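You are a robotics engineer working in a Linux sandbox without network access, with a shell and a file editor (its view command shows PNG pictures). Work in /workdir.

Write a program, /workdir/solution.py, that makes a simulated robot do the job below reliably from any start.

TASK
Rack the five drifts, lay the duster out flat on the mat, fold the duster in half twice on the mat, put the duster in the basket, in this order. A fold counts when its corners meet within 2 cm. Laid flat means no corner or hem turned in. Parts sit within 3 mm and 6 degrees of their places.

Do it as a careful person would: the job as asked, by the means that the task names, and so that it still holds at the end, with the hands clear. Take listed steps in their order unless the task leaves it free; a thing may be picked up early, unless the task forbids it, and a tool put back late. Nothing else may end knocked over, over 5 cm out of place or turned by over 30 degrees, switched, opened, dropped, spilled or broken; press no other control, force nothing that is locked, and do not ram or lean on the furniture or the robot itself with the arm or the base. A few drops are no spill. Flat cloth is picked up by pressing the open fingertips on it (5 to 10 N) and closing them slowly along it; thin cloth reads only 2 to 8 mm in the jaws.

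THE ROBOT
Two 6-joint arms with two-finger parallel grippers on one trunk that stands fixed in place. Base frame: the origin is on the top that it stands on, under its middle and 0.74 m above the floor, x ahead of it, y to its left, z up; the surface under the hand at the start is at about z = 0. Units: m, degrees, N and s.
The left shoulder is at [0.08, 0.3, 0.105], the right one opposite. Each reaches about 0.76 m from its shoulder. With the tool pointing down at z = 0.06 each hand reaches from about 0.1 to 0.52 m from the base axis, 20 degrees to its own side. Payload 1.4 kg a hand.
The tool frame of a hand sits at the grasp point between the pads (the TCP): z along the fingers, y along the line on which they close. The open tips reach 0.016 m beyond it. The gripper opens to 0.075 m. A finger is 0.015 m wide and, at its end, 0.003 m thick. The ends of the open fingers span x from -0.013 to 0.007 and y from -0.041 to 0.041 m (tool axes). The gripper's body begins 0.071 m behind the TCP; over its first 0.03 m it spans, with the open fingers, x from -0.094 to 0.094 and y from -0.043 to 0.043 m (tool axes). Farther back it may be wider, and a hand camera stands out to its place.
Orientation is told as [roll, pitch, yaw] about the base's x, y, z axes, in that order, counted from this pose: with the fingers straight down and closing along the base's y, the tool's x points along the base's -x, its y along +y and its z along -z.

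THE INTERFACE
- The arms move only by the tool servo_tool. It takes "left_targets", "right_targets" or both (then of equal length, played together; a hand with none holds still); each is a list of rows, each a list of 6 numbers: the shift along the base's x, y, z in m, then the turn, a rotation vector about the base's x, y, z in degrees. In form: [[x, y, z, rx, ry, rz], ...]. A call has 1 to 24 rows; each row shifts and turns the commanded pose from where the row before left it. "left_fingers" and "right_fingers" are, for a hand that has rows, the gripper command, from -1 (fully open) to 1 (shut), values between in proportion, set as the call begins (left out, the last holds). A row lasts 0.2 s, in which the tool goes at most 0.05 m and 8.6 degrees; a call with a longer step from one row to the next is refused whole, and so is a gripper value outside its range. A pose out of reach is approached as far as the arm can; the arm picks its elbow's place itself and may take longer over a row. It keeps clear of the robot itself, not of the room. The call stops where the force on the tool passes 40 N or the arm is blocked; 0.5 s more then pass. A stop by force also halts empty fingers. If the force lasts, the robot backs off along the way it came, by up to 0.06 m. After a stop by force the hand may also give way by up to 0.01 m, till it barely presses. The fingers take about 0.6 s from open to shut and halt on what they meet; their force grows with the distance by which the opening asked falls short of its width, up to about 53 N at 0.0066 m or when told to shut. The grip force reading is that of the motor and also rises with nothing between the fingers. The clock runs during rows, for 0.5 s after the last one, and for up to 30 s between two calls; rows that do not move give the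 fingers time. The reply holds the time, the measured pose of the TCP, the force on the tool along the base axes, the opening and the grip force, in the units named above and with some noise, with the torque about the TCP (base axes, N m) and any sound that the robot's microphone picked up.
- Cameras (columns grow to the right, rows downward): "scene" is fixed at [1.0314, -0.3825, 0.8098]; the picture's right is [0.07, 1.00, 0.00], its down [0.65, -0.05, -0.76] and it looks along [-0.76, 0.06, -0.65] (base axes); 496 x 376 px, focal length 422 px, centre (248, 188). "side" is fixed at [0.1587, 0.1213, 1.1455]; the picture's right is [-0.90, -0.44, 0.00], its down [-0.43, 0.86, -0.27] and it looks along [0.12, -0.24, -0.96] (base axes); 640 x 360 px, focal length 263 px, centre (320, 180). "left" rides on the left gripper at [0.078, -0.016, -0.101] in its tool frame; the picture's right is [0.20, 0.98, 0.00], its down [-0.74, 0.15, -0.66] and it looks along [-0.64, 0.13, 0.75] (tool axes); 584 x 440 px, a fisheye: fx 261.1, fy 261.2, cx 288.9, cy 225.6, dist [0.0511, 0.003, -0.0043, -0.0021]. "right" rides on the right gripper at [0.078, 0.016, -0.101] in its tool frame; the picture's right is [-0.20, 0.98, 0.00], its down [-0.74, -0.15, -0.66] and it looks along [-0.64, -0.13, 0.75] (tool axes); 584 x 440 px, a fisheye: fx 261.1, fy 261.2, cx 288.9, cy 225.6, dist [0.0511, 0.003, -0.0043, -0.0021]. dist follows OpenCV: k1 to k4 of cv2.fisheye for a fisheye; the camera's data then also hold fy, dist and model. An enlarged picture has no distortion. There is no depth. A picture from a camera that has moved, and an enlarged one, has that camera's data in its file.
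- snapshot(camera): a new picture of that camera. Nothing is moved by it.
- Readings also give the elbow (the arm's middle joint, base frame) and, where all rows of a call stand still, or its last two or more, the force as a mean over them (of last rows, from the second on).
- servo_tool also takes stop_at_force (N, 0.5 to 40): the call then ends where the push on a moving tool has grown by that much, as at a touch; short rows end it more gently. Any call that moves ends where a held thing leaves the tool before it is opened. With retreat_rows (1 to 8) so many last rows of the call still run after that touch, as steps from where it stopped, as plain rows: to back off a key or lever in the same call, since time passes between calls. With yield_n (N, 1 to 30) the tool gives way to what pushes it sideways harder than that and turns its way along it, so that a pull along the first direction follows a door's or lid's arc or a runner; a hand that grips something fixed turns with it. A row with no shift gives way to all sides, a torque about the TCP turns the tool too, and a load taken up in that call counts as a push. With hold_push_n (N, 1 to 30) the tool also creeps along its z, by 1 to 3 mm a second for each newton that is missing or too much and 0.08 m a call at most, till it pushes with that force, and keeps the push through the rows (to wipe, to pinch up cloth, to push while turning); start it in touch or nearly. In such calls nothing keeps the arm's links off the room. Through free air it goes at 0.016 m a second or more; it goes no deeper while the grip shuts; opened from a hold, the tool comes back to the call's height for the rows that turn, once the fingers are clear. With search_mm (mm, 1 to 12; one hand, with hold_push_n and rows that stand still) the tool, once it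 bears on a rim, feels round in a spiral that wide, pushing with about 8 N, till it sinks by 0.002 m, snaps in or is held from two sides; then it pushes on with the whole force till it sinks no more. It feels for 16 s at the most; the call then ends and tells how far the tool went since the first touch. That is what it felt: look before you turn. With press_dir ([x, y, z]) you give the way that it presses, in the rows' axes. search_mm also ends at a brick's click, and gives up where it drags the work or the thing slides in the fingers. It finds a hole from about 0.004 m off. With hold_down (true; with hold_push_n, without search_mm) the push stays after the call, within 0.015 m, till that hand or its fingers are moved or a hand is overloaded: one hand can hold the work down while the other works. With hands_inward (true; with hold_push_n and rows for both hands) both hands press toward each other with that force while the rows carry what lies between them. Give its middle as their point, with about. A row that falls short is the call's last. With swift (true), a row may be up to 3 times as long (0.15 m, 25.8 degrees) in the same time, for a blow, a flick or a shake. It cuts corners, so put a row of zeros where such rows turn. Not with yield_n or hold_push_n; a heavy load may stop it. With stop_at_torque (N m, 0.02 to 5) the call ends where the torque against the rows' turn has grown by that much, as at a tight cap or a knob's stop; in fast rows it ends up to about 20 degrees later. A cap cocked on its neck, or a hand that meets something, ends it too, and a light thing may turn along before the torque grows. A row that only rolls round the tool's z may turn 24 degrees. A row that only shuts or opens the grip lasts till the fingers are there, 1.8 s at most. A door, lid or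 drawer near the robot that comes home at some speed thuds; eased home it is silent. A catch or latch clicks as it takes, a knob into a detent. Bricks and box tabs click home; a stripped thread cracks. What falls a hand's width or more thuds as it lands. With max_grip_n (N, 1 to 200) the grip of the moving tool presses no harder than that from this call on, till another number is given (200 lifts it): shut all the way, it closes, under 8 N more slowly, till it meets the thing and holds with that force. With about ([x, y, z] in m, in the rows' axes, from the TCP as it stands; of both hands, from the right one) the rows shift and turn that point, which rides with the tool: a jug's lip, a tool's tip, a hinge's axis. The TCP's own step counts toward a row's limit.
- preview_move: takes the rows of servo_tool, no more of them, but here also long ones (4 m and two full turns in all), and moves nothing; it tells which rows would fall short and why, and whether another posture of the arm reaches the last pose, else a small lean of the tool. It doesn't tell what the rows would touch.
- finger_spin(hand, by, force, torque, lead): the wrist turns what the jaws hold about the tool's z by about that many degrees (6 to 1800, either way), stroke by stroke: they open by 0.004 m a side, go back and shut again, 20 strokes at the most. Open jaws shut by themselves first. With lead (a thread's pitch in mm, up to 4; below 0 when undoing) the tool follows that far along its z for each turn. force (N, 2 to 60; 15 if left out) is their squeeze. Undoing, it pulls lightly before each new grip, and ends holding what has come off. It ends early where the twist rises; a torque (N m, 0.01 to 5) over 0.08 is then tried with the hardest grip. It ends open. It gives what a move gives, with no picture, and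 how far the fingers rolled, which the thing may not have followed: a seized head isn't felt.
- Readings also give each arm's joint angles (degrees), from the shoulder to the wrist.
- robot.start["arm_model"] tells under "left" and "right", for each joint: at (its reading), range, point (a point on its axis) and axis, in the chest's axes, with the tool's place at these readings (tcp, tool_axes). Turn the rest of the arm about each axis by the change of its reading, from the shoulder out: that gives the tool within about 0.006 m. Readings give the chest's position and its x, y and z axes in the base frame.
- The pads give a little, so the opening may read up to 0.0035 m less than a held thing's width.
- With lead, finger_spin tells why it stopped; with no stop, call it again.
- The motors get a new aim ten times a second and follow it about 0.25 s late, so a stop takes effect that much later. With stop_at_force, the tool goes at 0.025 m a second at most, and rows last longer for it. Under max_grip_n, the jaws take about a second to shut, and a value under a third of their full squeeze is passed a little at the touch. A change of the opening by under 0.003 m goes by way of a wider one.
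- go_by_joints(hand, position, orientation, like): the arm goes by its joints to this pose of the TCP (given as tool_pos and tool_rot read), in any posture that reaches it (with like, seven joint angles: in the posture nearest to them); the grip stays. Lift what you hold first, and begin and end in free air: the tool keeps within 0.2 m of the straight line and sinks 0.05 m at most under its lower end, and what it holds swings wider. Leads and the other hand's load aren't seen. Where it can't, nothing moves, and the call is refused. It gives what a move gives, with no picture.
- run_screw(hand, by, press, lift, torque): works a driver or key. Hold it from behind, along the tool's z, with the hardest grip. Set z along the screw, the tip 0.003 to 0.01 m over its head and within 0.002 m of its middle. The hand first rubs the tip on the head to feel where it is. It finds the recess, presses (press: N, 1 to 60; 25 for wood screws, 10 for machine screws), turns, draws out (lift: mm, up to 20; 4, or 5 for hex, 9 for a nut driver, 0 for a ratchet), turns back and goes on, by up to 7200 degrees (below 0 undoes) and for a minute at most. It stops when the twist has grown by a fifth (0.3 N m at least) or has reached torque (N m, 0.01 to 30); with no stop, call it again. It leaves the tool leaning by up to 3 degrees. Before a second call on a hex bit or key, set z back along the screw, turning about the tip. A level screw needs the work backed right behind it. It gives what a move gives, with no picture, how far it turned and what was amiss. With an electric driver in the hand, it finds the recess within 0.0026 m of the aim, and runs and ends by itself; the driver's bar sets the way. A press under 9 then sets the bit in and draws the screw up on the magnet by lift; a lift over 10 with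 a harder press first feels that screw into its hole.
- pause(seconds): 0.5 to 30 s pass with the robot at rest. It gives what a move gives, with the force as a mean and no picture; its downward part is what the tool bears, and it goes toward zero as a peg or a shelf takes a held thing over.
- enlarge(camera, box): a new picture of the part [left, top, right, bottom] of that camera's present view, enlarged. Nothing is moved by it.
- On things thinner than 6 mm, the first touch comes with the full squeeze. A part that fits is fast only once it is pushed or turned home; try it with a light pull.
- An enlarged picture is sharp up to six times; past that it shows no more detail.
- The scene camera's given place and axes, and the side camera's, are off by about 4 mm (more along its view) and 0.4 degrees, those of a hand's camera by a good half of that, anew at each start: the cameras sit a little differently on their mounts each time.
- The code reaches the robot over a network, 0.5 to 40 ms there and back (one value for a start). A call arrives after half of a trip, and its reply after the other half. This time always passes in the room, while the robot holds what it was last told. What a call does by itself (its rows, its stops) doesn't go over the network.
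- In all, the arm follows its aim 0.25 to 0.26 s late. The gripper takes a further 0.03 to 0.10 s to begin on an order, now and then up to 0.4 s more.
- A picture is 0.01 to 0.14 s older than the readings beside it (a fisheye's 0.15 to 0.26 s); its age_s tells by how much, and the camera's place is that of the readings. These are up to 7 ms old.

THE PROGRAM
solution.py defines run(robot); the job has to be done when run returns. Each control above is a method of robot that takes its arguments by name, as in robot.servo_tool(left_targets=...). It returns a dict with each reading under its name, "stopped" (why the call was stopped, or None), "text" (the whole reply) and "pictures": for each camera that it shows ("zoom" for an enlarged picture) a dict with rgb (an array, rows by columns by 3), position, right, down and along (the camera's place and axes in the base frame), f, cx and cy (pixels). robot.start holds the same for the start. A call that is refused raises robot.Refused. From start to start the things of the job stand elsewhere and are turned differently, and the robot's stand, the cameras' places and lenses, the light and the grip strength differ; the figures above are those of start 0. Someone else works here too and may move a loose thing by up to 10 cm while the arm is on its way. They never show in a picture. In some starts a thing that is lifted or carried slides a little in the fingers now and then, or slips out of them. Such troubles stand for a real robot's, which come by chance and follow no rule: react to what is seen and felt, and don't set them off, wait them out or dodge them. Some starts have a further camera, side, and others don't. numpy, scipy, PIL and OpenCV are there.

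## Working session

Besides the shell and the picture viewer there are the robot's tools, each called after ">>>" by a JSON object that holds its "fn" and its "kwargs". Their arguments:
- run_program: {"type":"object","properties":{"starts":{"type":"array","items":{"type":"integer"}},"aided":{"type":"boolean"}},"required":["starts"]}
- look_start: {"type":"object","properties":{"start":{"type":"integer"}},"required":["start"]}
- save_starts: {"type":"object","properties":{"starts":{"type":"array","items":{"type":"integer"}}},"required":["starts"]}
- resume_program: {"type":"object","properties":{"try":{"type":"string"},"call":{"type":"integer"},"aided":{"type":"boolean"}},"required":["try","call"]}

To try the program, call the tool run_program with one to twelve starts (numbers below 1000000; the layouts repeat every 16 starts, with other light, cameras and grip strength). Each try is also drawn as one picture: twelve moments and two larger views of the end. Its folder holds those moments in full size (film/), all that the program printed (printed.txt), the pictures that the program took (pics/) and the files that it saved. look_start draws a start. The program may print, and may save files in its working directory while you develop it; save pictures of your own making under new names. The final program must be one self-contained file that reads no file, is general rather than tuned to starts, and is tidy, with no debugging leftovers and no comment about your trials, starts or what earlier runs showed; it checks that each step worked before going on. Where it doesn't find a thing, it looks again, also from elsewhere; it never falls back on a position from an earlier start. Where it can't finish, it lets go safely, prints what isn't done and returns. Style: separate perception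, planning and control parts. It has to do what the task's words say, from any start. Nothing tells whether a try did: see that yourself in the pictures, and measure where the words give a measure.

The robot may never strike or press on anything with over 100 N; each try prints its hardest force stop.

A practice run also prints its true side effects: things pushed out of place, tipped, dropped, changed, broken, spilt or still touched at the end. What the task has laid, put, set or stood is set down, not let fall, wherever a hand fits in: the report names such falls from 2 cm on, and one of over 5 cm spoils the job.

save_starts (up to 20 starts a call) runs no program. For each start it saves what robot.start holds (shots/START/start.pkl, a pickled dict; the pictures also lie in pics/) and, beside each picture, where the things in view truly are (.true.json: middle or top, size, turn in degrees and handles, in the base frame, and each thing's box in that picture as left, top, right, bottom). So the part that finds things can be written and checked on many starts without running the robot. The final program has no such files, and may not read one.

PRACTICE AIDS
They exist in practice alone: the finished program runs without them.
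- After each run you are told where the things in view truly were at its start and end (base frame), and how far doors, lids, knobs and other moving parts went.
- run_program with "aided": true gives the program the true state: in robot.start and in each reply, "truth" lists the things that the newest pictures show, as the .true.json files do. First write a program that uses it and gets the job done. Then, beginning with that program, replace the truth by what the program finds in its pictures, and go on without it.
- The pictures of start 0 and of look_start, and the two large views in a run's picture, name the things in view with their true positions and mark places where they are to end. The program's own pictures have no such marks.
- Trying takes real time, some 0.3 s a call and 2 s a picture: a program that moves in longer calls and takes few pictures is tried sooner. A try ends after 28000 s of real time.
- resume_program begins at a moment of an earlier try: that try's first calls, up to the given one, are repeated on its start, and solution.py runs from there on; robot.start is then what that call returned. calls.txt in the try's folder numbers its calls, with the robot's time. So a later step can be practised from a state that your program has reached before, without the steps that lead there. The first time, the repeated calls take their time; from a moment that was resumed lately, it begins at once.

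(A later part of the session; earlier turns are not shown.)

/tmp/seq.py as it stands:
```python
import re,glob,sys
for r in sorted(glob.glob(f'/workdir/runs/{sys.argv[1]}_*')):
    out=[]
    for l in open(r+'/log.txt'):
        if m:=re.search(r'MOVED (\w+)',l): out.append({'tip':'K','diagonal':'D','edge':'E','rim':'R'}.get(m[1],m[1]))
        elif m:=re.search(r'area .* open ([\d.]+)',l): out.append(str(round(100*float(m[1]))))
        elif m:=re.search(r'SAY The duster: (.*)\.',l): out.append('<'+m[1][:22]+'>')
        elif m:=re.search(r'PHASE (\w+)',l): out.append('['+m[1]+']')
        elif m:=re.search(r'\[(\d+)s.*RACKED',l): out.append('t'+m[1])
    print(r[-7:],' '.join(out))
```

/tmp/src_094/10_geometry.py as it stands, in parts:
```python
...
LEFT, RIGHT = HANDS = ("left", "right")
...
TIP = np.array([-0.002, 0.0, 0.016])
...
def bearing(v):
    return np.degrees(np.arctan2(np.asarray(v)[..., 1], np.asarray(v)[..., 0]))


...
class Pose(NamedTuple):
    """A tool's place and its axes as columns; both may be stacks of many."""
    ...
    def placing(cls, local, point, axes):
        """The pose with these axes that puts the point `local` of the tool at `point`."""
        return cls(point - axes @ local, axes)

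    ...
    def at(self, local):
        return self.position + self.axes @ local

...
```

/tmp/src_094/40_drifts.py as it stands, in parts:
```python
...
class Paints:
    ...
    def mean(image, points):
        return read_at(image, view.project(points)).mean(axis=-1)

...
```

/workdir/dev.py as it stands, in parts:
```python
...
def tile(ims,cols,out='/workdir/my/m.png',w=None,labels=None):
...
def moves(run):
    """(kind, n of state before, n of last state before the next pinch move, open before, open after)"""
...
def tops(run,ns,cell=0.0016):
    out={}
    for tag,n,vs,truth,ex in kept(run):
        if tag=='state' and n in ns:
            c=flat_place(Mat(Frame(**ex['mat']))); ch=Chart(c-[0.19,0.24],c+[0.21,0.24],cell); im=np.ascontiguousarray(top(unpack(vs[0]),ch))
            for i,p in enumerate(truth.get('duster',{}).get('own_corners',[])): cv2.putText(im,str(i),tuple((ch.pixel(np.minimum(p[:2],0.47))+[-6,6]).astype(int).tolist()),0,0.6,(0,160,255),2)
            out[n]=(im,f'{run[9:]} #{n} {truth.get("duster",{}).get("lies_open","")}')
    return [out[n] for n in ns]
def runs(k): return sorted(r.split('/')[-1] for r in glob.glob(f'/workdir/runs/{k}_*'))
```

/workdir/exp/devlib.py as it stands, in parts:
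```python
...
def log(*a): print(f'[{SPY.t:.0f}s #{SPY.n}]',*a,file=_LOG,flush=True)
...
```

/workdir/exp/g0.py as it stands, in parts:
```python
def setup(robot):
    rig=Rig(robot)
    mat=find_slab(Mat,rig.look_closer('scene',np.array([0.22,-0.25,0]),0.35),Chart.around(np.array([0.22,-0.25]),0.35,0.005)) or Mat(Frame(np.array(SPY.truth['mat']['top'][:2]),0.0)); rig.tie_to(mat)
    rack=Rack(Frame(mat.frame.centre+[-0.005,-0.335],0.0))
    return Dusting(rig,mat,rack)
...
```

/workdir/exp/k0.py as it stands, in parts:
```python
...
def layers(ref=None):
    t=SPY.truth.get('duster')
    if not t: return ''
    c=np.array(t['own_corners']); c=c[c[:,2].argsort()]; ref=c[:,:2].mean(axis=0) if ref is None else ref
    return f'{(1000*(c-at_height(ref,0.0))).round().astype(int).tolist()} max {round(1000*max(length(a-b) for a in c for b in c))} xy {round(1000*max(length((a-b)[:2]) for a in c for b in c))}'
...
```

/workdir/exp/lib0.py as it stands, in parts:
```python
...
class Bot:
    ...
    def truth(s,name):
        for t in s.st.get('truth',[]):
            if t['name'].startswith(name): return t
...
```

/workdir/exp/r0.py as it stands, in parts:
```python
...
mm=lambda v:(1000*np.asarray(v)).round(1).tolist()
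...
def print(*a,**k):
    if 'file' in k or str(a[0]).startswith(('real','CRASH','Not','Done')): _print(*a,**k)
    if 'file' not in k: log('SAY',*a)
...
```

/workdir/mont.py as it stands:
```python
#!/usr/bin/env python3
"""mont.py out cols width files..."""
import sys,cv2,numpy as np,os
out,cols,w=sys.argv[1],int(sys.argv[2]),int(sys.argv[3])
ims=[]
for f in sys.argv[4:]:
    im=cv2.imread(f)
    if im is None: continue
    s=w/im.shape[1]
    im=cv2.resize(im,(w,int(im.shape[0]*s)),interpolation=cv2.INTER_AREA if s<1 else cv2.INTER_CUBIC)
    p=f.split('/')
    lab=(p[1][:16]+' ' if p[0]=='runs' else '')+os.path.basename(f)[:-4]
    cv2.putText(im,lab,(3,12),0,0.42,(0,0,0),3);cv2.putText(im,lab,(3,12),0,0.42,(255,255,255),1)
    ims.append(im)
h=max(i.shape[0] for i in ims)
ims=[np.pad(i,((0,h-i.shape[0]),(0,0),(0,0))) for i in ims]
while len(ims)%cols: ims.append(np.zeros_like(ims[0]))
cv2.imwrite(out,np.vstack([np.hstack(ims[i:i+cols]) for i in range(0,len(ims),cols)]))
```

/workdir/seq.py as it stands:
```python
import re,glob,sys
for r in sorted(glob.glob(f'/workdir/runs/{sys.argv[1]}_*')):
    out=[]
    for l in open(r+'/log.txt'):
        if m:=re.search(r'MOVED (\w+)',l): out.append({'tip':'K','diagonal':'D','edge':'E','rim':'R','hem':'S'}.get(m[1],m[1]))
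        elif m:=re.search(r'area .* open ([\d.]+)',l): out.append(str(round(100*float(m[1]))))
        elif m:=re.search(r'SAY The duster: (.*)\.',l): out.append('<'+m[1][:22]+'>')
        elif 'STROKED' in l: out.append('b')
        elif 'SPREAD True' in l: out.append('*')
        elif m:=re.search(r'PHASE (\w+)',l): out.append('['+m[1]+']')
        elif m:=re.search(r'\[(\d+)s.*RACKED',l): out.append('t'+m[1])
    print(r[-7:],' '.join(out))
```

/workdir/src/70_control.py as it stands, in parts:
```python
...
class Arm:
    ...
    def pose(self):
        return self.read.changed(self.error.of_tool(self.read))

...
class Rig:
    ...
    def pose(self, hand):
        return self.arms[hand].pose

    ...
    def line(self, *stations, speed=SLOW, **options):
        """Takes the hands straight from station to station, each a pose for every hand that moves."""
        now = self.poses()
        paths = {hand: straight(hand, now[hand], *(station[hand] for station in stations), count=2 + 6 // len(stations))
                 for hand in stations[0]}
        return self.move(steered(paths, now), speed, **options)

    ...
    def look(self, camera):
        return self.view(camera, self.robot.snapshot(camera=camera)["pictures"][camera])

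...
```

```bash
cd /workdir; for r in 135 136; do echo == $r; grep -E "step|SCOOPED|BASKET|QUART|STOP|stopped" runs/${r}_*/log.txt | cut -c1-200; done; python3 seq.py 093
```

```text
== 135
[543s #10]   QUART True 4 [162.0, 163.5] 0.269 [[2, -1, 4], [-2, 2, 8], [-3, 3, 9], [3, -4, 11]] max 9 xy 8
[559s #18]   step True [297.1, -189.0, 4.7] -2.4 0.0682 0.8 17.0
[560s #19]   step True [296.9, -190.3, 4.3] -2.2 0.0579 0.0 7.8
[561s #20]   step True [298.8, -190.8, 4.0] -2.4 0.0475 0.0 7.7
[562s #21]   step True [302.1, -190.7, 4.3] -3.0 0.0361 0.1 5.4
[564s #22]   step True [302.3, -190.9, 4.2] -3.4 0.0289 0.0 3.0
[572s #28] SCOOPED 0.0034 [[1, 1, 4], [-1, 3, 6], [0, 3, 8], [0, -5, 11]] max 9 xy 8
[590s #39] BASKET [[-6, -6, 5], [6, 3, 9], [5, 2, 10], [-5, 2, 13]] max 16 xy 15
[592s #41]   QUART True 11 [157.8, 163.7] 0.257 [[-6, -6, 5], [6, 3, 9], [5, 2, 10], [-5, 2, 13]] max 16 xy 15
== 136
[543s #10]   QUART True 2 [162.0, 162.0] 0.267 [[2, -1, 4], [-2, 2, 8], [-3, 3, 9], [3, -4, 11]] max 9 xy 8
[561s #20]   step True [296.5, -187.6, 3.9] -2.1 0.0683 0.5 17.0
[562s #21]   step True [298.7, -188.6, 4.0] -2.2 0.0579 0.1 8.6
[564s #22]   step True [300.1, -189.0, 3.6] -2.2 0.0478 0.0 6.0
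[565s #23]   step True [302.5, -189.6, 3.8] -2.9 0.0365 0.1 4.4
[566s #24]   step True [303.4, -189.2, 3.5] -3.2 0.0315 0.1 3.0
[575s #30] SCOOPED 0.0038 [[7, -2, 4], [1, 2, 8], [1, 2, 9], [-8, -3, 15]] max 19 xy 15
[594s #41] BASKET [[-8, -9, 5], [8, 2, 7], [6, 2, 9], [-5, 4, 12]] max 20 xy 19
[595s #43]   QUART True 14 [157.1, 167.9] 0.258 [[-8, -9, 5], [8, 2, 7], [6, 2, 9], [-5, 4, 12]] max 20 xy 19
tart118 [flatten] 19 K 34 K 48 D 54 E 73 69 b 92 b 92 b 92 S 65 60 b 92 S 58 <too little of it lies > 36 K 39 D 57 E 60 60 b 69 b 71 b 73 S 62 58 b 93 b 94 b 95 S 75 71 b 95 b 97 b
tart119 [flatten] 19 K 53 K 43 D 41 E 51 46 K 38 D 42 E 38 <too little of it lies > 24 K 36 D 43 E 65 64 b 91 b 94 b 95 S 69 65 b 89 K 49 D 46 E 67 67 b 86 S 49 <too little of it lies > 36 K 46 D 38 E 61 60 b
tart120 [flatten] 20 K 33 D 53 E 59 54 b 88 K 51 D 46 E 68 67 b 84 S 58 52 b 89 S 77 71 b 94 b 94 S 75 69 b 96 D 50 E 66 64 b 85 S 53 <too little of it lies > 42 K 42 D 49 E 74 73 b 94 b
tart121 [flatten] 20 K 27 K 35 D 39 E 44 <too little of it lies > 31 K 41 D 42 E 63 61 b 85 S 55 <too little of it lies > 40 K 34 D 43 E 63 61 b 81 S 57 53 b 70 b 74 K 42 D 45 E 52 50 b 79 b 86 S 70 64 b 97 b
tart122 [flatten] 23 K 46 D 33 E 72 67 b 97 b 97 S 79 74 b 100 b 100 S 79 73 b 100 b 100 [fold] fold 52 <the first fold is not > [flatten] 53 S 77 74 b 96 b 95 S 78 74 b 99 b 99 b 100 S 78 74 b 96 D 52 E 41 <too little of it lies > 30 K 36 D 24 K
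tart123 [flatten] 21 K 42 K 44 D 49 E 59 57 b 74 b 76 S 58 53 b 83 b 98 b 99 [fold] fold 50 [fold_again] 25 25 24 24 <the second fold is not> [flatten] 24 K 20 K 22 K 35 K 32 K 41 D 46 E 66 63 b 90 S 72 65 b 100 b 100 [fold] fold 48 [fold_again] 24 25 24 25 25 25 <the second fold is not> [flatten] 25 K
tart124 [flatten] 18 K 39 K 38 K 35 D 47 E 53 49 K 48 D 48 E 39 <too little of it lies > 34 K 37 D 46 E 57 55 b 80 S 60 56 b 88 S 63 56 b 95 b 94 b 92 S 78 72 b 88 D 47 E 71 70 b 93 b
tart125 [flatten] 21 K 32 K 47 D 45 E 65 62 b 94 b 95 b 95 S 73 67 b 98 b 100 [fold] fold 49 [fold_again] 26 24 26 26 <the second fold is not> [flatten] 26 K 18 K 21 K 25 K 33 K 36 K 39 K 44 D 52 E 66 62 b 77 S 51 <too little of it lies > 42 K 37 D
tart126 [flatten] 19 K 41 K 32 K 38 K 36 K 38 K 40 D 48 E 53 52 b 70 b 73 S 55 55 b 60 b 81 S 63 60 b 97 b 99 b 98 [fold] fold 51 [fold_again] 27 26 25 25 25 25 [stow] [done]
tart127 [flatten] 20 K 30 K 31 K 52 D 47 E 60 60 b 84 S 53 46 K 52 D 48 E 39 <too little of it lies > 31 K 36 D 50 E 66 65 b 84 b 82 S 73 67 b 93 b 90 S 80 74 b 95 b 94 b 94 S 80 74 b
tart128 [flatten] 20 K 30 K 34 D 30 K 36 D 36 E 66 66 b 93 S 61 <too little of it lies > 38 K 48 D 49 E 38 <too little of it lies > 27 K 36 D 37 K 44 D 27 K 42 D 44 E 71 71 b 95 b 99 [fold] fold 50 [fold_again] 24 24 23 23 23 24 [stow] <it does not lie folded> [flatten] 31 31 K
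tart129 [flatten] 23 K 34 K 41 D 38 K 37 D 48 E 69 67 b 85 S 64 61 b 94 b 97 b 96 S 78 73 b 100 b 100 [fold] fold 50 [fold_again] 25 26 26 [stow] <it does not lie folded> [flatten] 23 23 K 38 D 48 E 67 65 b 95 S 57 <too little of it lies > 39 K 43 D 45 E 65
```

```bash
cd /workdir; tail -15 runs/136_start122/calls.txt | cut -c1-150; cat exp/g0.py; cat exp/w0.py; cat var
```

```text
504 574.9 s servo_tool
505 574.9 s snapshot
506 579.4 s servo_tool
507 579.4 s snapshot
508 579.4 s snapshot
509 579.5 s snapshot
510 585.4 s servo_tool
511 586.5 s servo_tool
512 588.8 s servo_tool
513 593.8 s servo_tool
514 593.8 s enlarge
515 593.8 s snapshot
516 593.9 s enlarge
517 594.9 s servo_tool
518 594.9 s enlarge
def setup(robot):
    rig=Rig(robot)
    mat=find_slab(Mat,rig.look_closer('scene',np.array([0.22,-0.25,0]),0.35),Chart.around(np.array([0.22,-0.25]),0.35,0.005)) or Mat(Frame(np.array(SPY.truth['mat']['top'][:2]),0.0)); rig.tie_to(mat)
    rack=Rack(Frame(mat.frame.centre+[-0.005,-0.335],0.0))
    return Dusting(rig,mat,rack)
def racked(robot):
    rig=Rig(robot); rack=search_for(rig,Rack,np.array([0.24,-0.6]),0.24,(-88,-40,-65))
    try:
        if not globals().get('SKIP'): Racking(rig,rack).run()
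    except GiveUp as e: print('Not racked',e)
    log('RACKED')
    return Dusting(rig,search_for(rig,Mat,np.array([0.22,-0.25]),0.35,(-47,0,30)),rack)
def corner_tips(o):
    """near-right, far-right, far-left, near-left"""
    return [max(o.tips,key=lambda t:t.point@d) for d in ([-1,-1],[1,-1],[1,1],[-1,1])]
def peek(D,tag='peek'): keep(tag,[D.rig.look_closer('scene',at_height(D.mat.frame.centre+[0.08,0],0.05),0.27)],mat=D.mat.frame.__dict__); cloth_truth(tag)
@after(Rig,"hold")
def _(s,r,hands,*a,**k):
    if 'hold_push_n' in k and k.get('opening') is None: log('  press',{h:(mm(s.pose(h).at(TIP)),SPY.last[h+'_wrist_force'][2],tilt(s,h)) for h in hands})
def tilt(rig,h): return round(float(np.degrees(rig.pose(h).axes[2,1])),1)
def zoom(D,tag='z',r=0.2,cams=('scene',),p=None):
    p=at_height(flat_place(D.mat)+[0.06,0],0.04) if p is None else p
    for c in cams: keep(tag,[D.rig.look_closer(c,p,r)])
    cloth_truth(tag); log(spread())
#!/bin/bash
# ./var file "k=v,..."  : sets VAR in exp/file and builds
cd /workdir; sed -i "s/^VAR=dict(.*/VAR=dict($2)/" exp/$1.py; ./mk r0 g0 k0 w0 $3 $1
```

```bash
cd /workdir; cat > exp/s5.py <<'EOF'
VAR=dict()
def main(robot):
    D=setup(robot); rig=D.rig; D.holding={RIGHT}
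    def say(tag): rig.look('scene'); log(tag,mm(rig.pose(RIGHT).at(TIP)),round(bearing(rig.pose(RIGHT).axes[:,1])-90),layers(),mm(np.mean(SPY.truth['duster']['own_corners'],axis=0)))
    say('start')
    p=rig.pose(RIGHT); tip=p.at(TIP); yaw=bearing(p.axes[:,1])-90
    for d in (-8,-16,-24,-32,-16,0,10):
        rig.line({RIGHT:Pose.placing(TIP,tip,Rotation.from_euler('z',d,degrees=True).as_matrix()@p.axes)},opening=0.0); say(d)
EOF
./mk r0 g0 k0 w0 s5
```

```text
(no output)
```

>>> {"fn": "resume_program", "kwargs": {"try": "136_start122", "call": 510, "aided": true}}

```text
start 122: the program ran to its end; ended at 596 s after 18 calls; force stops 0; side effects: duster is still touched; picture: runs/137_start122/film.png
truly, at the start (base frame, m): red bearing drift middle [0.448, -0.59, 0.025], turned -13.0 degrees; purple bearing drift middle [0.331, -0.599, 0.025], turned 35.0 degrees; blue bearing drift middle [0.282, -0.725, 0.025], turned -172.0 degrees; green bearing drift middle [0.322, -0.54, 0.025], turned 99.0 degrees; orange bearing drift middle [0.421, -0.654, 0.025], turned 47.0 degrees; duster middle [0.21, -0.313, 0.023], its own corners [[0.149, -0.327, 0.005], [0.118, -0.255, 0.009], [0.226, -0.354, 0.048], [0.298, -0.379, 0.004]], 23% lying open; mat top [0.22, -0.3, 0.003], turned 90.0 degrees; cloth basket top [0.304, 0.116, 0.004], turned 77.0 degrees; basket middle [0.304, 0.116, 0.02], turned 77.0 degrees; clipboard middle [-0.105, -0.72, 0.009], turned 176.0 degrees
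truly, at the end (base frame, m): red bearing drift middle [0.227, -0.683, 0.033], turned -37.0 degrees; purple bearing drift middle [0.227, -0.635, 0.033], turned 20.0 degrees; blue bearing drift middle [0.227, -0.587, 0.033], turned -172.0 degrees; green bearing drift middle [0.175, -0.663, 0.033], turned 35.0 degrees; orange bearing drift middle [0.175, -0.607, 0.033], turned 17.0 degrees; duster middle [0.306, 0.121, 0.016], its own corners [[0.356, 0.046, 0.012], [0.367, 0.043, 0.008], [0.368, 0.042, 0.006], [0.351, 0.032, 0.005]], 21% lying open; mat top [0.22, -0.3, 0.003], turned 90.0 degrees; cloth basket top [0.304, 0.116, 0.004], turned 77.0 degrees; basket middle [0.304, 0.116, 0.02], turned 77.0 degrees
real 35 cpu 2
```

```bash
cd /workdir; cat runs/137_*/log.txt | cut -c1-220
```

```text
[585s #4] start [311.2, 171.8, 39.4] -14 [[-8, -10, 5], [7, 2, 6], [6, 2, 8], [-4, 6, 12]] max 19 xy 19 [375.2, 42.0, 7.8]
[587s #6] -8 [307.6, 185.0, 37.4] -22 [[-9, -10, 5], [7, 1, 7], [6, 2, 9], [-5, 6, 13]] max 20 xy 19 [369.7, 51.8, 8.5]
[589s #8] -16 [308.4, 182.7, 38.4] -30 [[-11, -8, 5], [8, 1, 7], [7, 2, 9], [-4, 6, 13]] max 20 xy 20 [360.5, 45.5, 8.5]
[590s #10] -24 [313.2, 175.0, 39.0] -39 [[-11, -6, 5], [8, 0, 7], [7, 1, 8], [-3, 6, 13]] max 20 xy 20 [344.2, 35.2, 8.2]
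[591s #12] -32 [309.3, 171.9, 40.7] -46 [[-12, -5, 5], [8, -1, 7], [7, 0, 9], [-3, 6, 12]] max 20 xy 19 [328.5, 29.0, 8.2]
[593s #14] -16 [308.4, 171.3, 38.5] -31 [[-12, -6, 5], [8, -2, 6], [7, 0, 8], [-3, 7, 12]] max 19 xy 19 [328.5, 29.8, 7.8]
[594s #16] 0 [310.0, 167.8, 42.9] -14 [[-10, -8, 5], [8, 1, 6], [7, 1, 8], [-3, 6, 12]] max 20 xy 20 [346.5, 34.5, 7.8]
[596s #18] 10 [312.4, 170.6, 40.4] -4 [[-9, -9, 5], [8, 1, 6], [7, 2, 8], [-4, 5, 12]] max 20 xy 20 [360.5, 40.8, 7.8]
[596s #18] SAY real 35 cpu 2
```

```bash
cd /workdir; ls runs/136_start122/pics | tail -12; ls runs/132_start122/pics | tail -6;  cat folds; cat dev.py | head -120
```

```text
562_side.json
562_side.png
563_left.json
563_left.png
568_zoom.json
568_zoom.png
569_right.json
569_right.png
570_zoom.json
570_zoom.png
572_zoom.json
572_zoom.png
567_right.json
567_right.png
568_zoom.json
568_zoom.png
570_zoom.json
570_zoom.png
#!/bin/bash
# ./folds N cols w : fold logs + top views of the last N runs (or R="run ..." ./folds)
cd /workdir; R=${R:-$(ls runs | tail -$1)}
for r in $R; do echo $r; grep -e OPEN -e OVER -e QUART -e BASKET -e SCOOPED -e "SAY [^r]" -e STOPPED -e Error -e PATTED runs/$r/log.txt | cut -c1-150 | sed 's/, /,/g'; done
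python3 - <<F
from dev import *
I=[];L=[]
for run in """$R""".split():
    for tag,n,vs,tr,ex in kept(run):
        if tag in ('fold','fold_again','basket'):
            c=flat_place(Mat(Frame(**ex['mat']))); ch=Chart.around(ex['basket']['centre'] if tag=='basket' else c+[0.06,0.0 if tag=='fold' else 0.08],0.18 if tag=='fold' else 0.14,0.001)
            I.append(top(unpack(vs[0]),ch,0.008)); L.append(f'{run[9:]} #{n} {tag}')
        elif tag=='z': I.append(unpack(vs[0]).rgb); L.append(f'{run[9:]} #{n}')
tile(I,${2:-6},w=${3:-260},labels=L)
F
date
"""offline helpers"""
import glob,pickle,sys,json,time
for _f in sorted(glob.glob('/workdir/src/*.py')): exec(compile(open(_f).read(),_f,'exec'))
np.set_printoptions(suppress=True,linewidth=200,precision=4)
def shots(run):
    out=[]
    with open(f'/workdir/runs/{run}/shots.pkl','rb') as f:
        while True:
            try: tag,cam,pic,st=pickle.load(f)
            except EOFError: break
            pic['rgb']=cv2.imdecode(pic['rgb'],1); out.append((tag,cam,pic,st))
    return out
def pose_of(st,h): return Pose(np.array(st[h+'_tool_pos']),Rotation.from_euler('xyz',st[h+'_tool_rot'],degrees=True).as_matrix()@FINGERS_DOWN)
def view_of(pic,st):
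    v=View(pic)
    for h in HANDS: v.hide(arm_parts(h,pose_of(st,h),st[h+"_grip_width"],False))
    return v
def tile(ims,cols,out='/workdir/my/m.png',w=None,labels=None):
    ims=[np.ascontiguousarray(np.clip(i,0,255).astype(np.uint8)) for i in ims]
    ims=[np.dstack([i]*3) if i.ndim==2 else i for i in ims]
    if w: ims=[cv2.resize(i,(w,i.shape[0]*w//i.shape[1]),interpolation=cv2.INTER_AREA) for i in ims]
    if labels:
        for i,l in zip(ims,labels): cv2.putText(i,str(l),(2,11),0,0.4,(0,0,0),2); cv2.putText(i,str(l),(2,11),0,0.4,(255,255,255),1)
    H=max(i.shape[0] for i in ims);W=max(i.shape[1] for i in ims)
    ims=[np.pad(i,((0,H-i.shape[0]),(0,W-i.shape[1]),(0,0))) for i in ims]
    while len(ims)%cols: ims.append(ims[0]*0)
    cv2.imwrite(out,np.vstack([np.hstack(ims[i:i+cols]) for i in range(0,len(ims),cols)])[:,:,::-1])
def true(st,name): return next(t for t in st['truth'] if t['name'].startswith(name))
def kept(run):
    out=[]
    with open(f'/workdir/runs/{run}/views.pkl','rb') as f:
        while True:
            try: tag,n,vs,truth,extra=pickle.load(f)
            except EOFError: break
            out.append((tag,n,vs,truth,extra))
    return out
def unpack(d):
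    v=View.__new__(View); v.__dict__.update(d); v.rgb=cv2.imdecode(d['rgb'],1).astype(np.float32); v.clear=cv2.imdecode(d['clear'],0); return v
def top(v,chart,z=0.004):
    rgb,sh=v.look_up(at_height(chart.places(),z)); return rgb*(0.45+0.55*sh[...,None])
def states(run,which=(0,),w=230,tag_='state',cell=0.0015):
    ims=[];lab=[]
    for tag,n,vs,truth,ex in kept(run):
        if tag!=tag_: continue
        c=ex['mat']['centre']; ch=Chart(c-[0.17,0.27],c+[0.28,0.3],cell)
        for k in which:
            im=np.ascontiguousarray(top(unpack(vs[k]),ch))
            for i,p in enumerate(truth.get('duster',{}).get('own_corners',[])): cv2.putText(im,str(i),tuple((ch.pixel(p)+[-6,6]).astype(int).tolist()),0,0.6,(0,160,255),2)
            ims.append(im); lab.append(f'{run[9:]} #{n} {truth.get("duster",{}).get("lies_open","")}')
    return ims,lab
def pic(path):
    d=json.load(open(path[:-4]+'.json')); d['rgb']=cv2.imread(path)[:,:,::-1]; return View(d)
NAMES=['red','purple','blue','green','orange']
def rack_of(ex): return Rack(Frame(**ex['rack']))
def true_drifts(tr,rack):
    r0=np.array(tr['mat']['top'][:2])+[-0.005,-0.335]
    return [(Drift(i,at_height(rack.frame.to_base(np.array(tr[n+' bearing drift']['centre'][:2])-r0),tr[n+' bearing drift']['centre'][2]),UP),tr[n+' bearing drift']['tilt']) for i,n in enumerate(NAMES)]
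def raws(run,k=0,tag_='state'):
    R=[(unpack(vs[k]).rgb,f'{run[9:]} #{n} {tr.get("duster",{}).get("lies_open","")}') for tag,n,vs,tr,ex in kept(run) if tag==tag_ and len(vs)>k]
    return [r[0] for r in R],[r[1] for r in R]
def state(run,n0):
    for tag,n,vs,tr,ex in kept(run):
        if n==n0 and tag=='state':
            mat=Mat(Frame(**ex['mat'])); views=[unpack(v) for v in vs]
            return find_duster(views,mat,rack_of(ex)),mat,views,tr
def replay(move,mat,verbose=True):
    now={h:lookout(h,mat) for h in HANDS}; now.update({h:g.pose.moved(0.03*UP) for h,g in move.grips.items()})
    for stations in move.stretches:
        paths={h:straight(h,now[h],*(s[h] for s in stations),count=2+6//len(stations)) for h in stations[0]}
        paths=steered(paths,now)
        for i in range(len(paths[RIGHT])):
            now={**now,**{h:p[i] for h,p in paths.items()}}
            if verbose: print(' '.join(f'{h[0]} {now[h].at(TIP).round(2)} {joint_angles(h,now[h]).round().astype(int)} b{gap_to_body(h,now[h]):.3f}' for h in paths),f'gap {gap_between_arms(now):.3f}')
        if verbose: print()
def story(run):
    """top views of the states, labelled with the move that led to each"""
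    import re
    ev=[(int(m[1]),(m[3] or 's')[0]+('!' if m[4]=='False' else '')) for m in re.finditer(r'#(\d+)\] (MOVED (\w+) (\w+)|STROKED)',open(f'/workdir/runs/{run}/log.txt').read())]
    ims,lab=states(run); out=[]
    for l in lab:
        n=int(l.split('#')[1].split()[0]); b=[k for m,k in ev if m<n]; out.append(l+' '+(b[-1].upper() if b else ''))
    return ims,out
def film(run,cols=4,w=420,k=0):
    R=[(unpack(vs[min(k,len(vs)-1)]).rgb,f'{run[9:]} #{n} {tag}') for tag,n,vs,tr,ex in kept(run)]
    tile([r[0] for r in R],cols,w=w,labels=[r[1] for r in R])
def cached():
    for run,n,chart,bits,shape,ex,tr,b in pickle.load(open('/tmp/states.pkl','rb')):
        mask=np.unpackbits(bits)[:shape[0]*shape[1]].reshape(shape).astype(bool)
        yield run,n,Outline(chart,mask,[],CLOTH_LEVEL),Mat(Frame(**ex['mat'])),tr,Basket(Frame(np.array(b['centre'][:2]),b['yaw']))
def worst(move,mat):
    now={h:lookout(h,mat) for h in HANDS}; now.update({h:g.pose.moved(0.03*UP) for h,g in move.grips.items()}); out=[]
    for stations in move.stretches:
        paths=steered({h:straight(h,now[h],*(s[h] for s in stations),count=2+6//len(stations)) for h in stations[0]},now)
        c=timed({h:joint_angles(h,Pose.stacked([now[h]]+p)) for h,p in paths.items()},0.14); P={h:tool_pose(h,a) for h,a in c.items()}
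        out.append((min(gap_to_body(h,p).min() for h,p in P.items()),min(joint_room(h,p).min() for h,p in P.items()),gap_between_arms({**now,**P}).min()))
        now={**now,**{h:p[-1] for h,p in paths.items()}}
    return np.array(out)
def stories(run,starts,low=0.0,per=12,cols=6,w=260,skip=0):
    I=[];L=[]
    for s in starts:
        ims,lab=story(f'{run}_start{s}')
        sel=[(i,l[:-1]+'b' if l[-1]=='S' else l) for k,(i,l) in enumerate(zip(ims,lab)) if (float(l.split()[2])>low or l[-1] in 'DE') and not (k+1<len(lab) and lab[k+1].split()[-1]==l.split()[-1] and l.split()[-1] in 'EH' and float(lab[k+1].split()[2])>0.5)][skip:skip+per]
        pad=-len(sel)%cols
        I+=[i for i,l in sel]+[sel[0][0]*0]*pad; L+=[l for i,l in sel]+['']*pad
    tile(I,cols,w=w,labels=L)
def moves(run):
    """(kind, n of state before, n of last state before the next pinch move, open before, open after)"""
    import re
    txt=open(f'/workdir/runs/{run}/log.txt').read()
    mv=[(int(m[1]),m[2]) for m in re.finditer(r'#(\d+)\] MOVED (\w+)',txt)]
    st=[(n,tr.get('duster',{}).get('lies_open')) for tag,n,vs,tr,ex in kept(run) if tag=='state']
    out=[]
    for (n,k),(n2,_) in zip(mv,mv[1:]+[(1e9,'')]):
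        b=[s for s in st if s[0]<=n][-1]; a=[s for s in st if n<s[0]<=n2]
        if a: out.append((k,b,a))
    return out
def tops(run,ns,cell=0.0016):
    out={}
    for tag,n,vs,truth,ex in kept(run):
        if tag=='state' and n in ns:
```

```bash
cd /workdir; python3 mont.py my/m.png 2 640 runs/132_start122/pics/570_zoom.png runs/136_start122/pics/572_zoom.png runs/134_start122/pics/$(ls runs/134_start122/pics | grep zoom.png | tail -1) runs/135_start122/pics/$(ls runs/135_start122/pics | grep zoom.png | tail -1)
```

```text
(no output)
```

View /workdir/my/m.png

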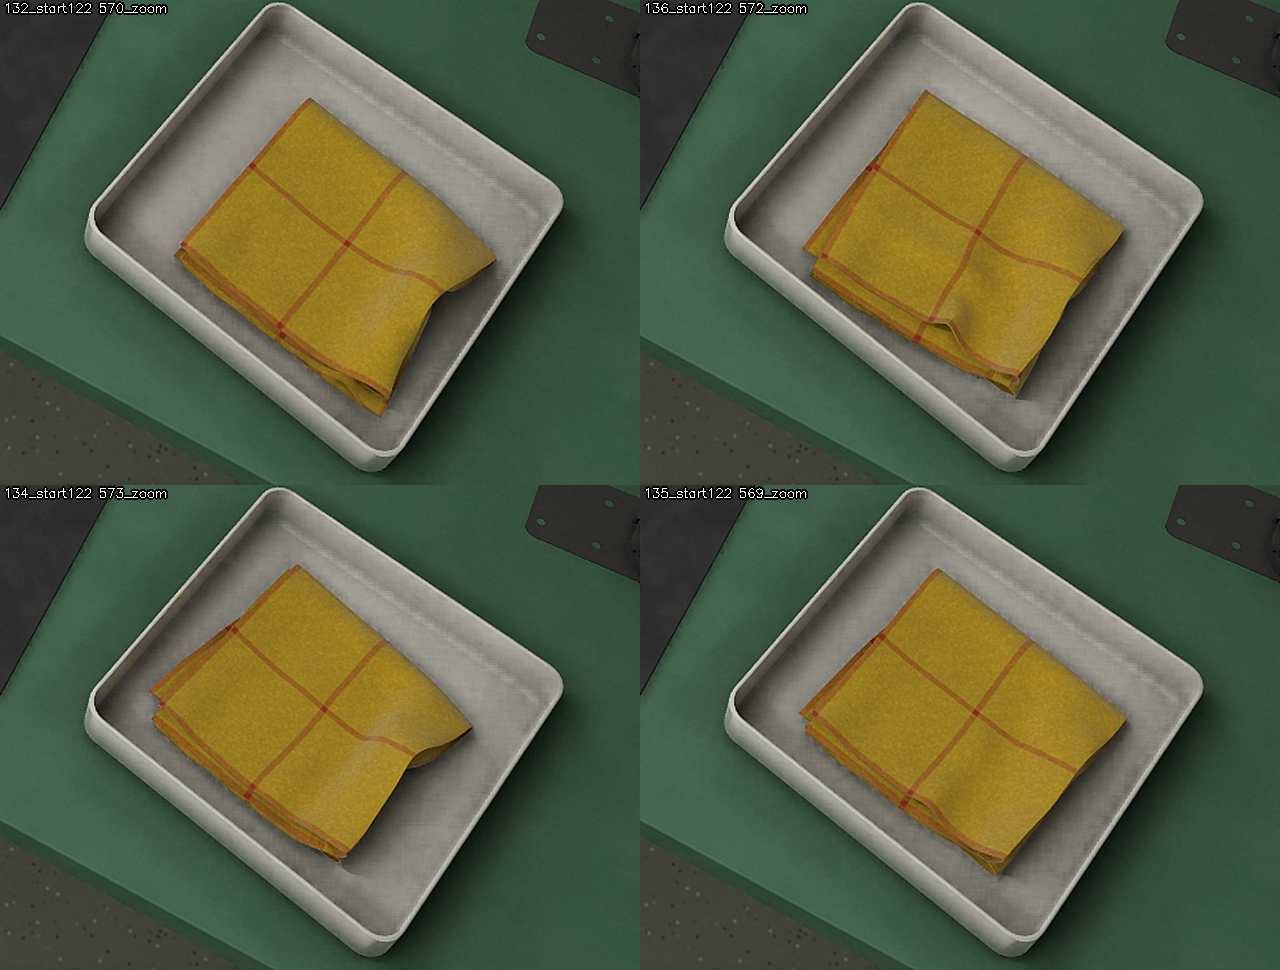

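```bash
cd /workdir; sed -n '120,200p' dev.py; python3 - <<'EOF'
from dev import *
I=[];L=[]
for run in runs('093'):
    for k,b,a in moves(run):
        if k=='hem' and (a[-1][1]<0.9):
            print(run,b,a)
            ns=[b[0],a[0][0],a[-1][0]]
            t=tops(run,ns)
            I+=[t[n] for n in ns]; L+=[f'{run[9:]} #{b[0]} {b[1]}',f'S {a[0][1]}',f'{a[-1][1]}']
tile(I,9,w=215,labels=L)
EOF
```

```text
        if tag=='state' and n in ns:
            c=flat_place(Mat(Frame(**ex['mat']))); ch=Chart(c-[0.19,0.24],c+[0.21,0.24],cell); im=np.ascontiguousarray(top(unpack(vs[0]),ch))
            for i,p in enumerate(truth.get('duster',{}).get('own_corners',[])): cv2.putText(im,str(i),tuple((ch.pixel(np.minimum(p[:2],0.47))+[-6,6]).astype(int).tolist()),0,0.6,(0,160,255),2)
            out[n]=(im,f'{run[9:]} #{n} {truth.get("duster",{}).get("lies_open","")}')
    return [out[n] for n in ns]
def runs(k): return sorted(r.split('/')[-1] for r in glob.glob(f'/workdir/runs/{k}_*'))
093_start118 (416, 0.92) [(437, 0.58), (448, 0.36)]Traceback (most recent call last):
  File "<stdin>", line 9, in <module>
IndexError: list index out of range
```

View /workdir/my/m.png

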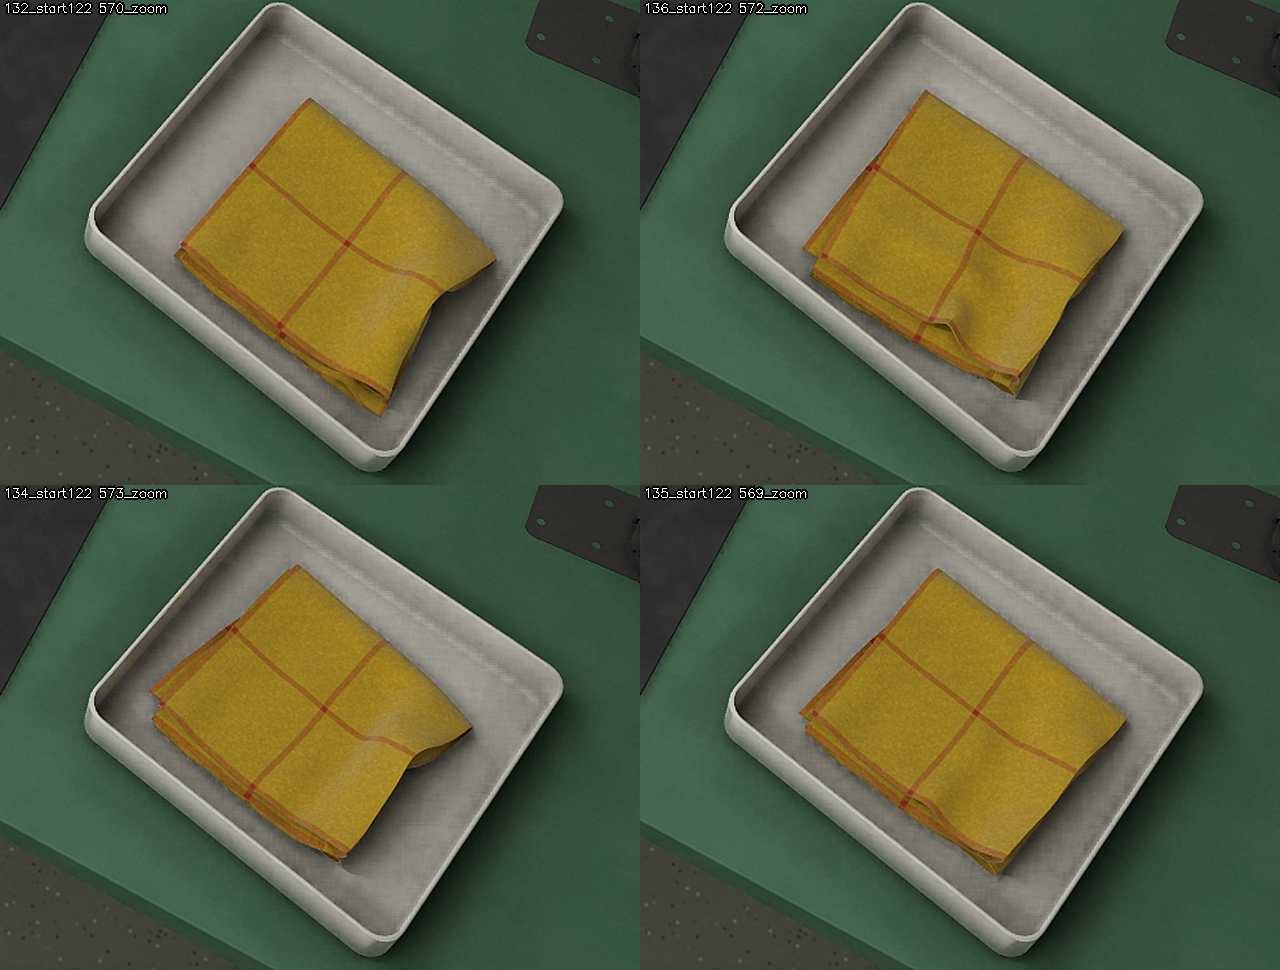

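```bash
cd /workdir; cat >> dev.py <<'EOF'
def triples(batch,kind,test,cols=9,w=215,limit=15,skip=0):
    """before / just after / last state of the moves of a kind"""
    T=[tops(run,[b[0],a[0][0],a[-1][0]]) for run in runs(batch) for k,b,a in moves(run) if k==kind and test(b,a)]
    print(len(T)); T=sum(T[skip:skip+limit],[]); tile([t[0] for t in T],cols,w=w,labels=[t[1] for t in T])
EOF
python3 - <<'EOF'
from dev import *
triples('093','hem',lambda b,a:a[-1][1]<0.9)
EOF
```

```text
15
```

View /workdir/my/m.png

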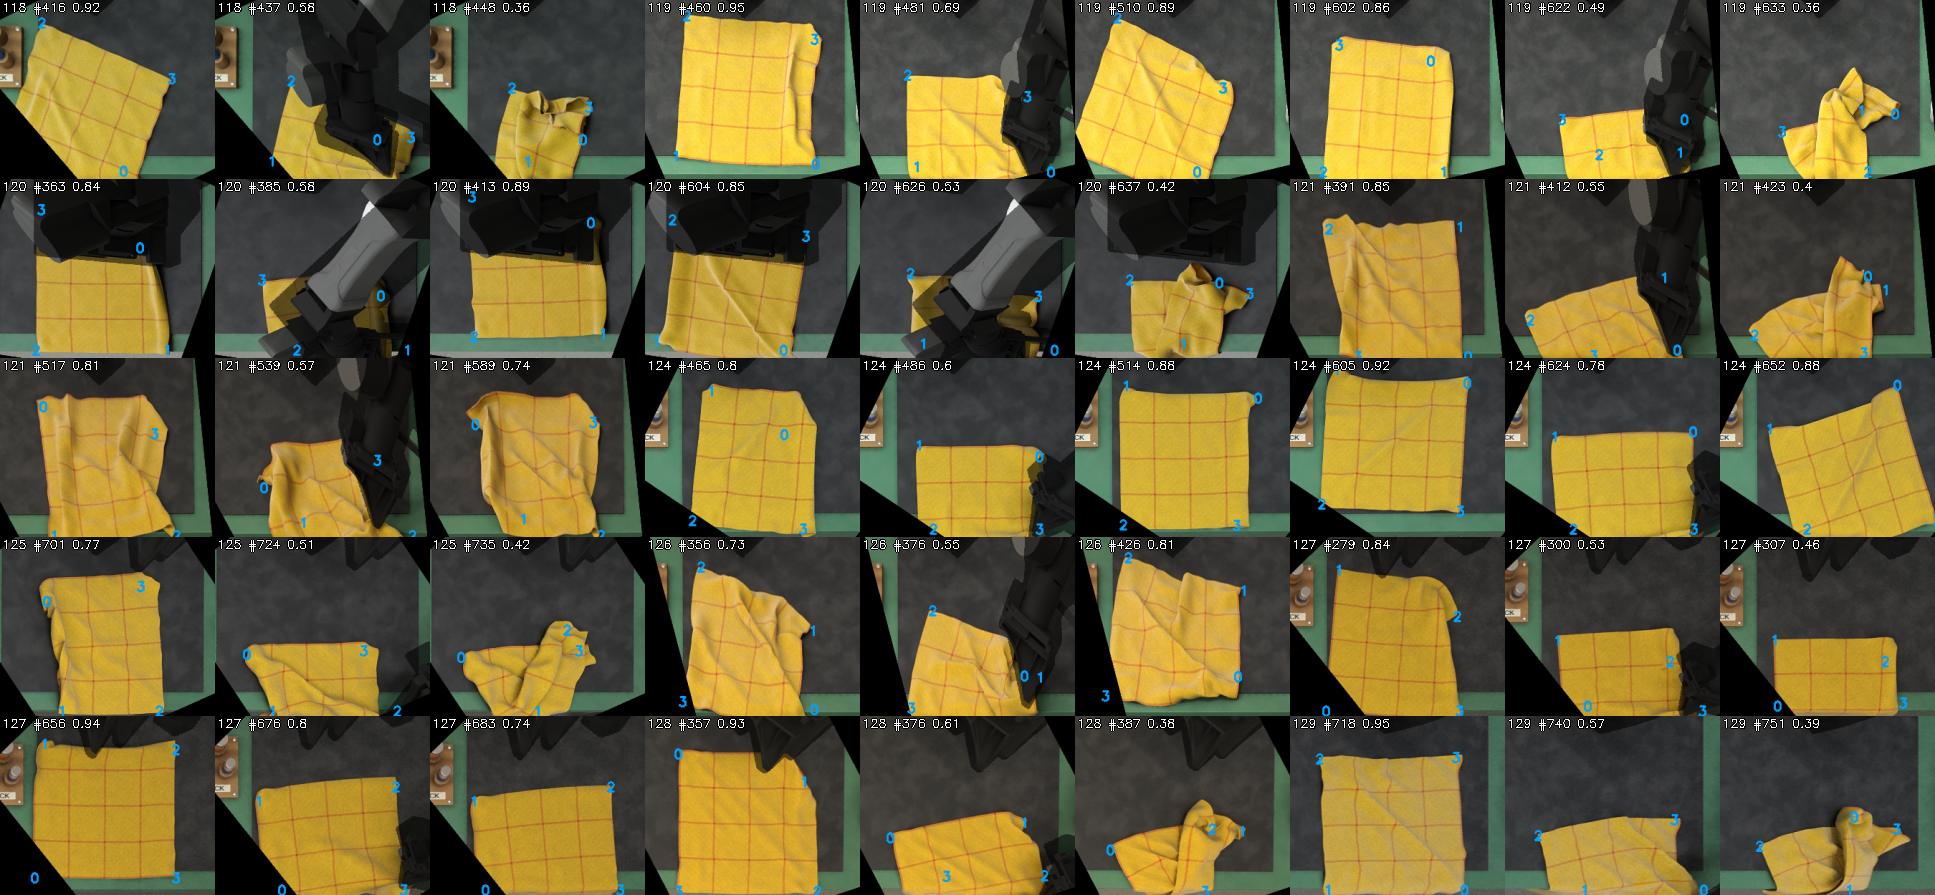

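```bash
cd /workdir; python3 - <<'EOF'
from dev import *
triples('093','edge',lambda b,a:True,limit=21)
EOF
```

```text
35
```

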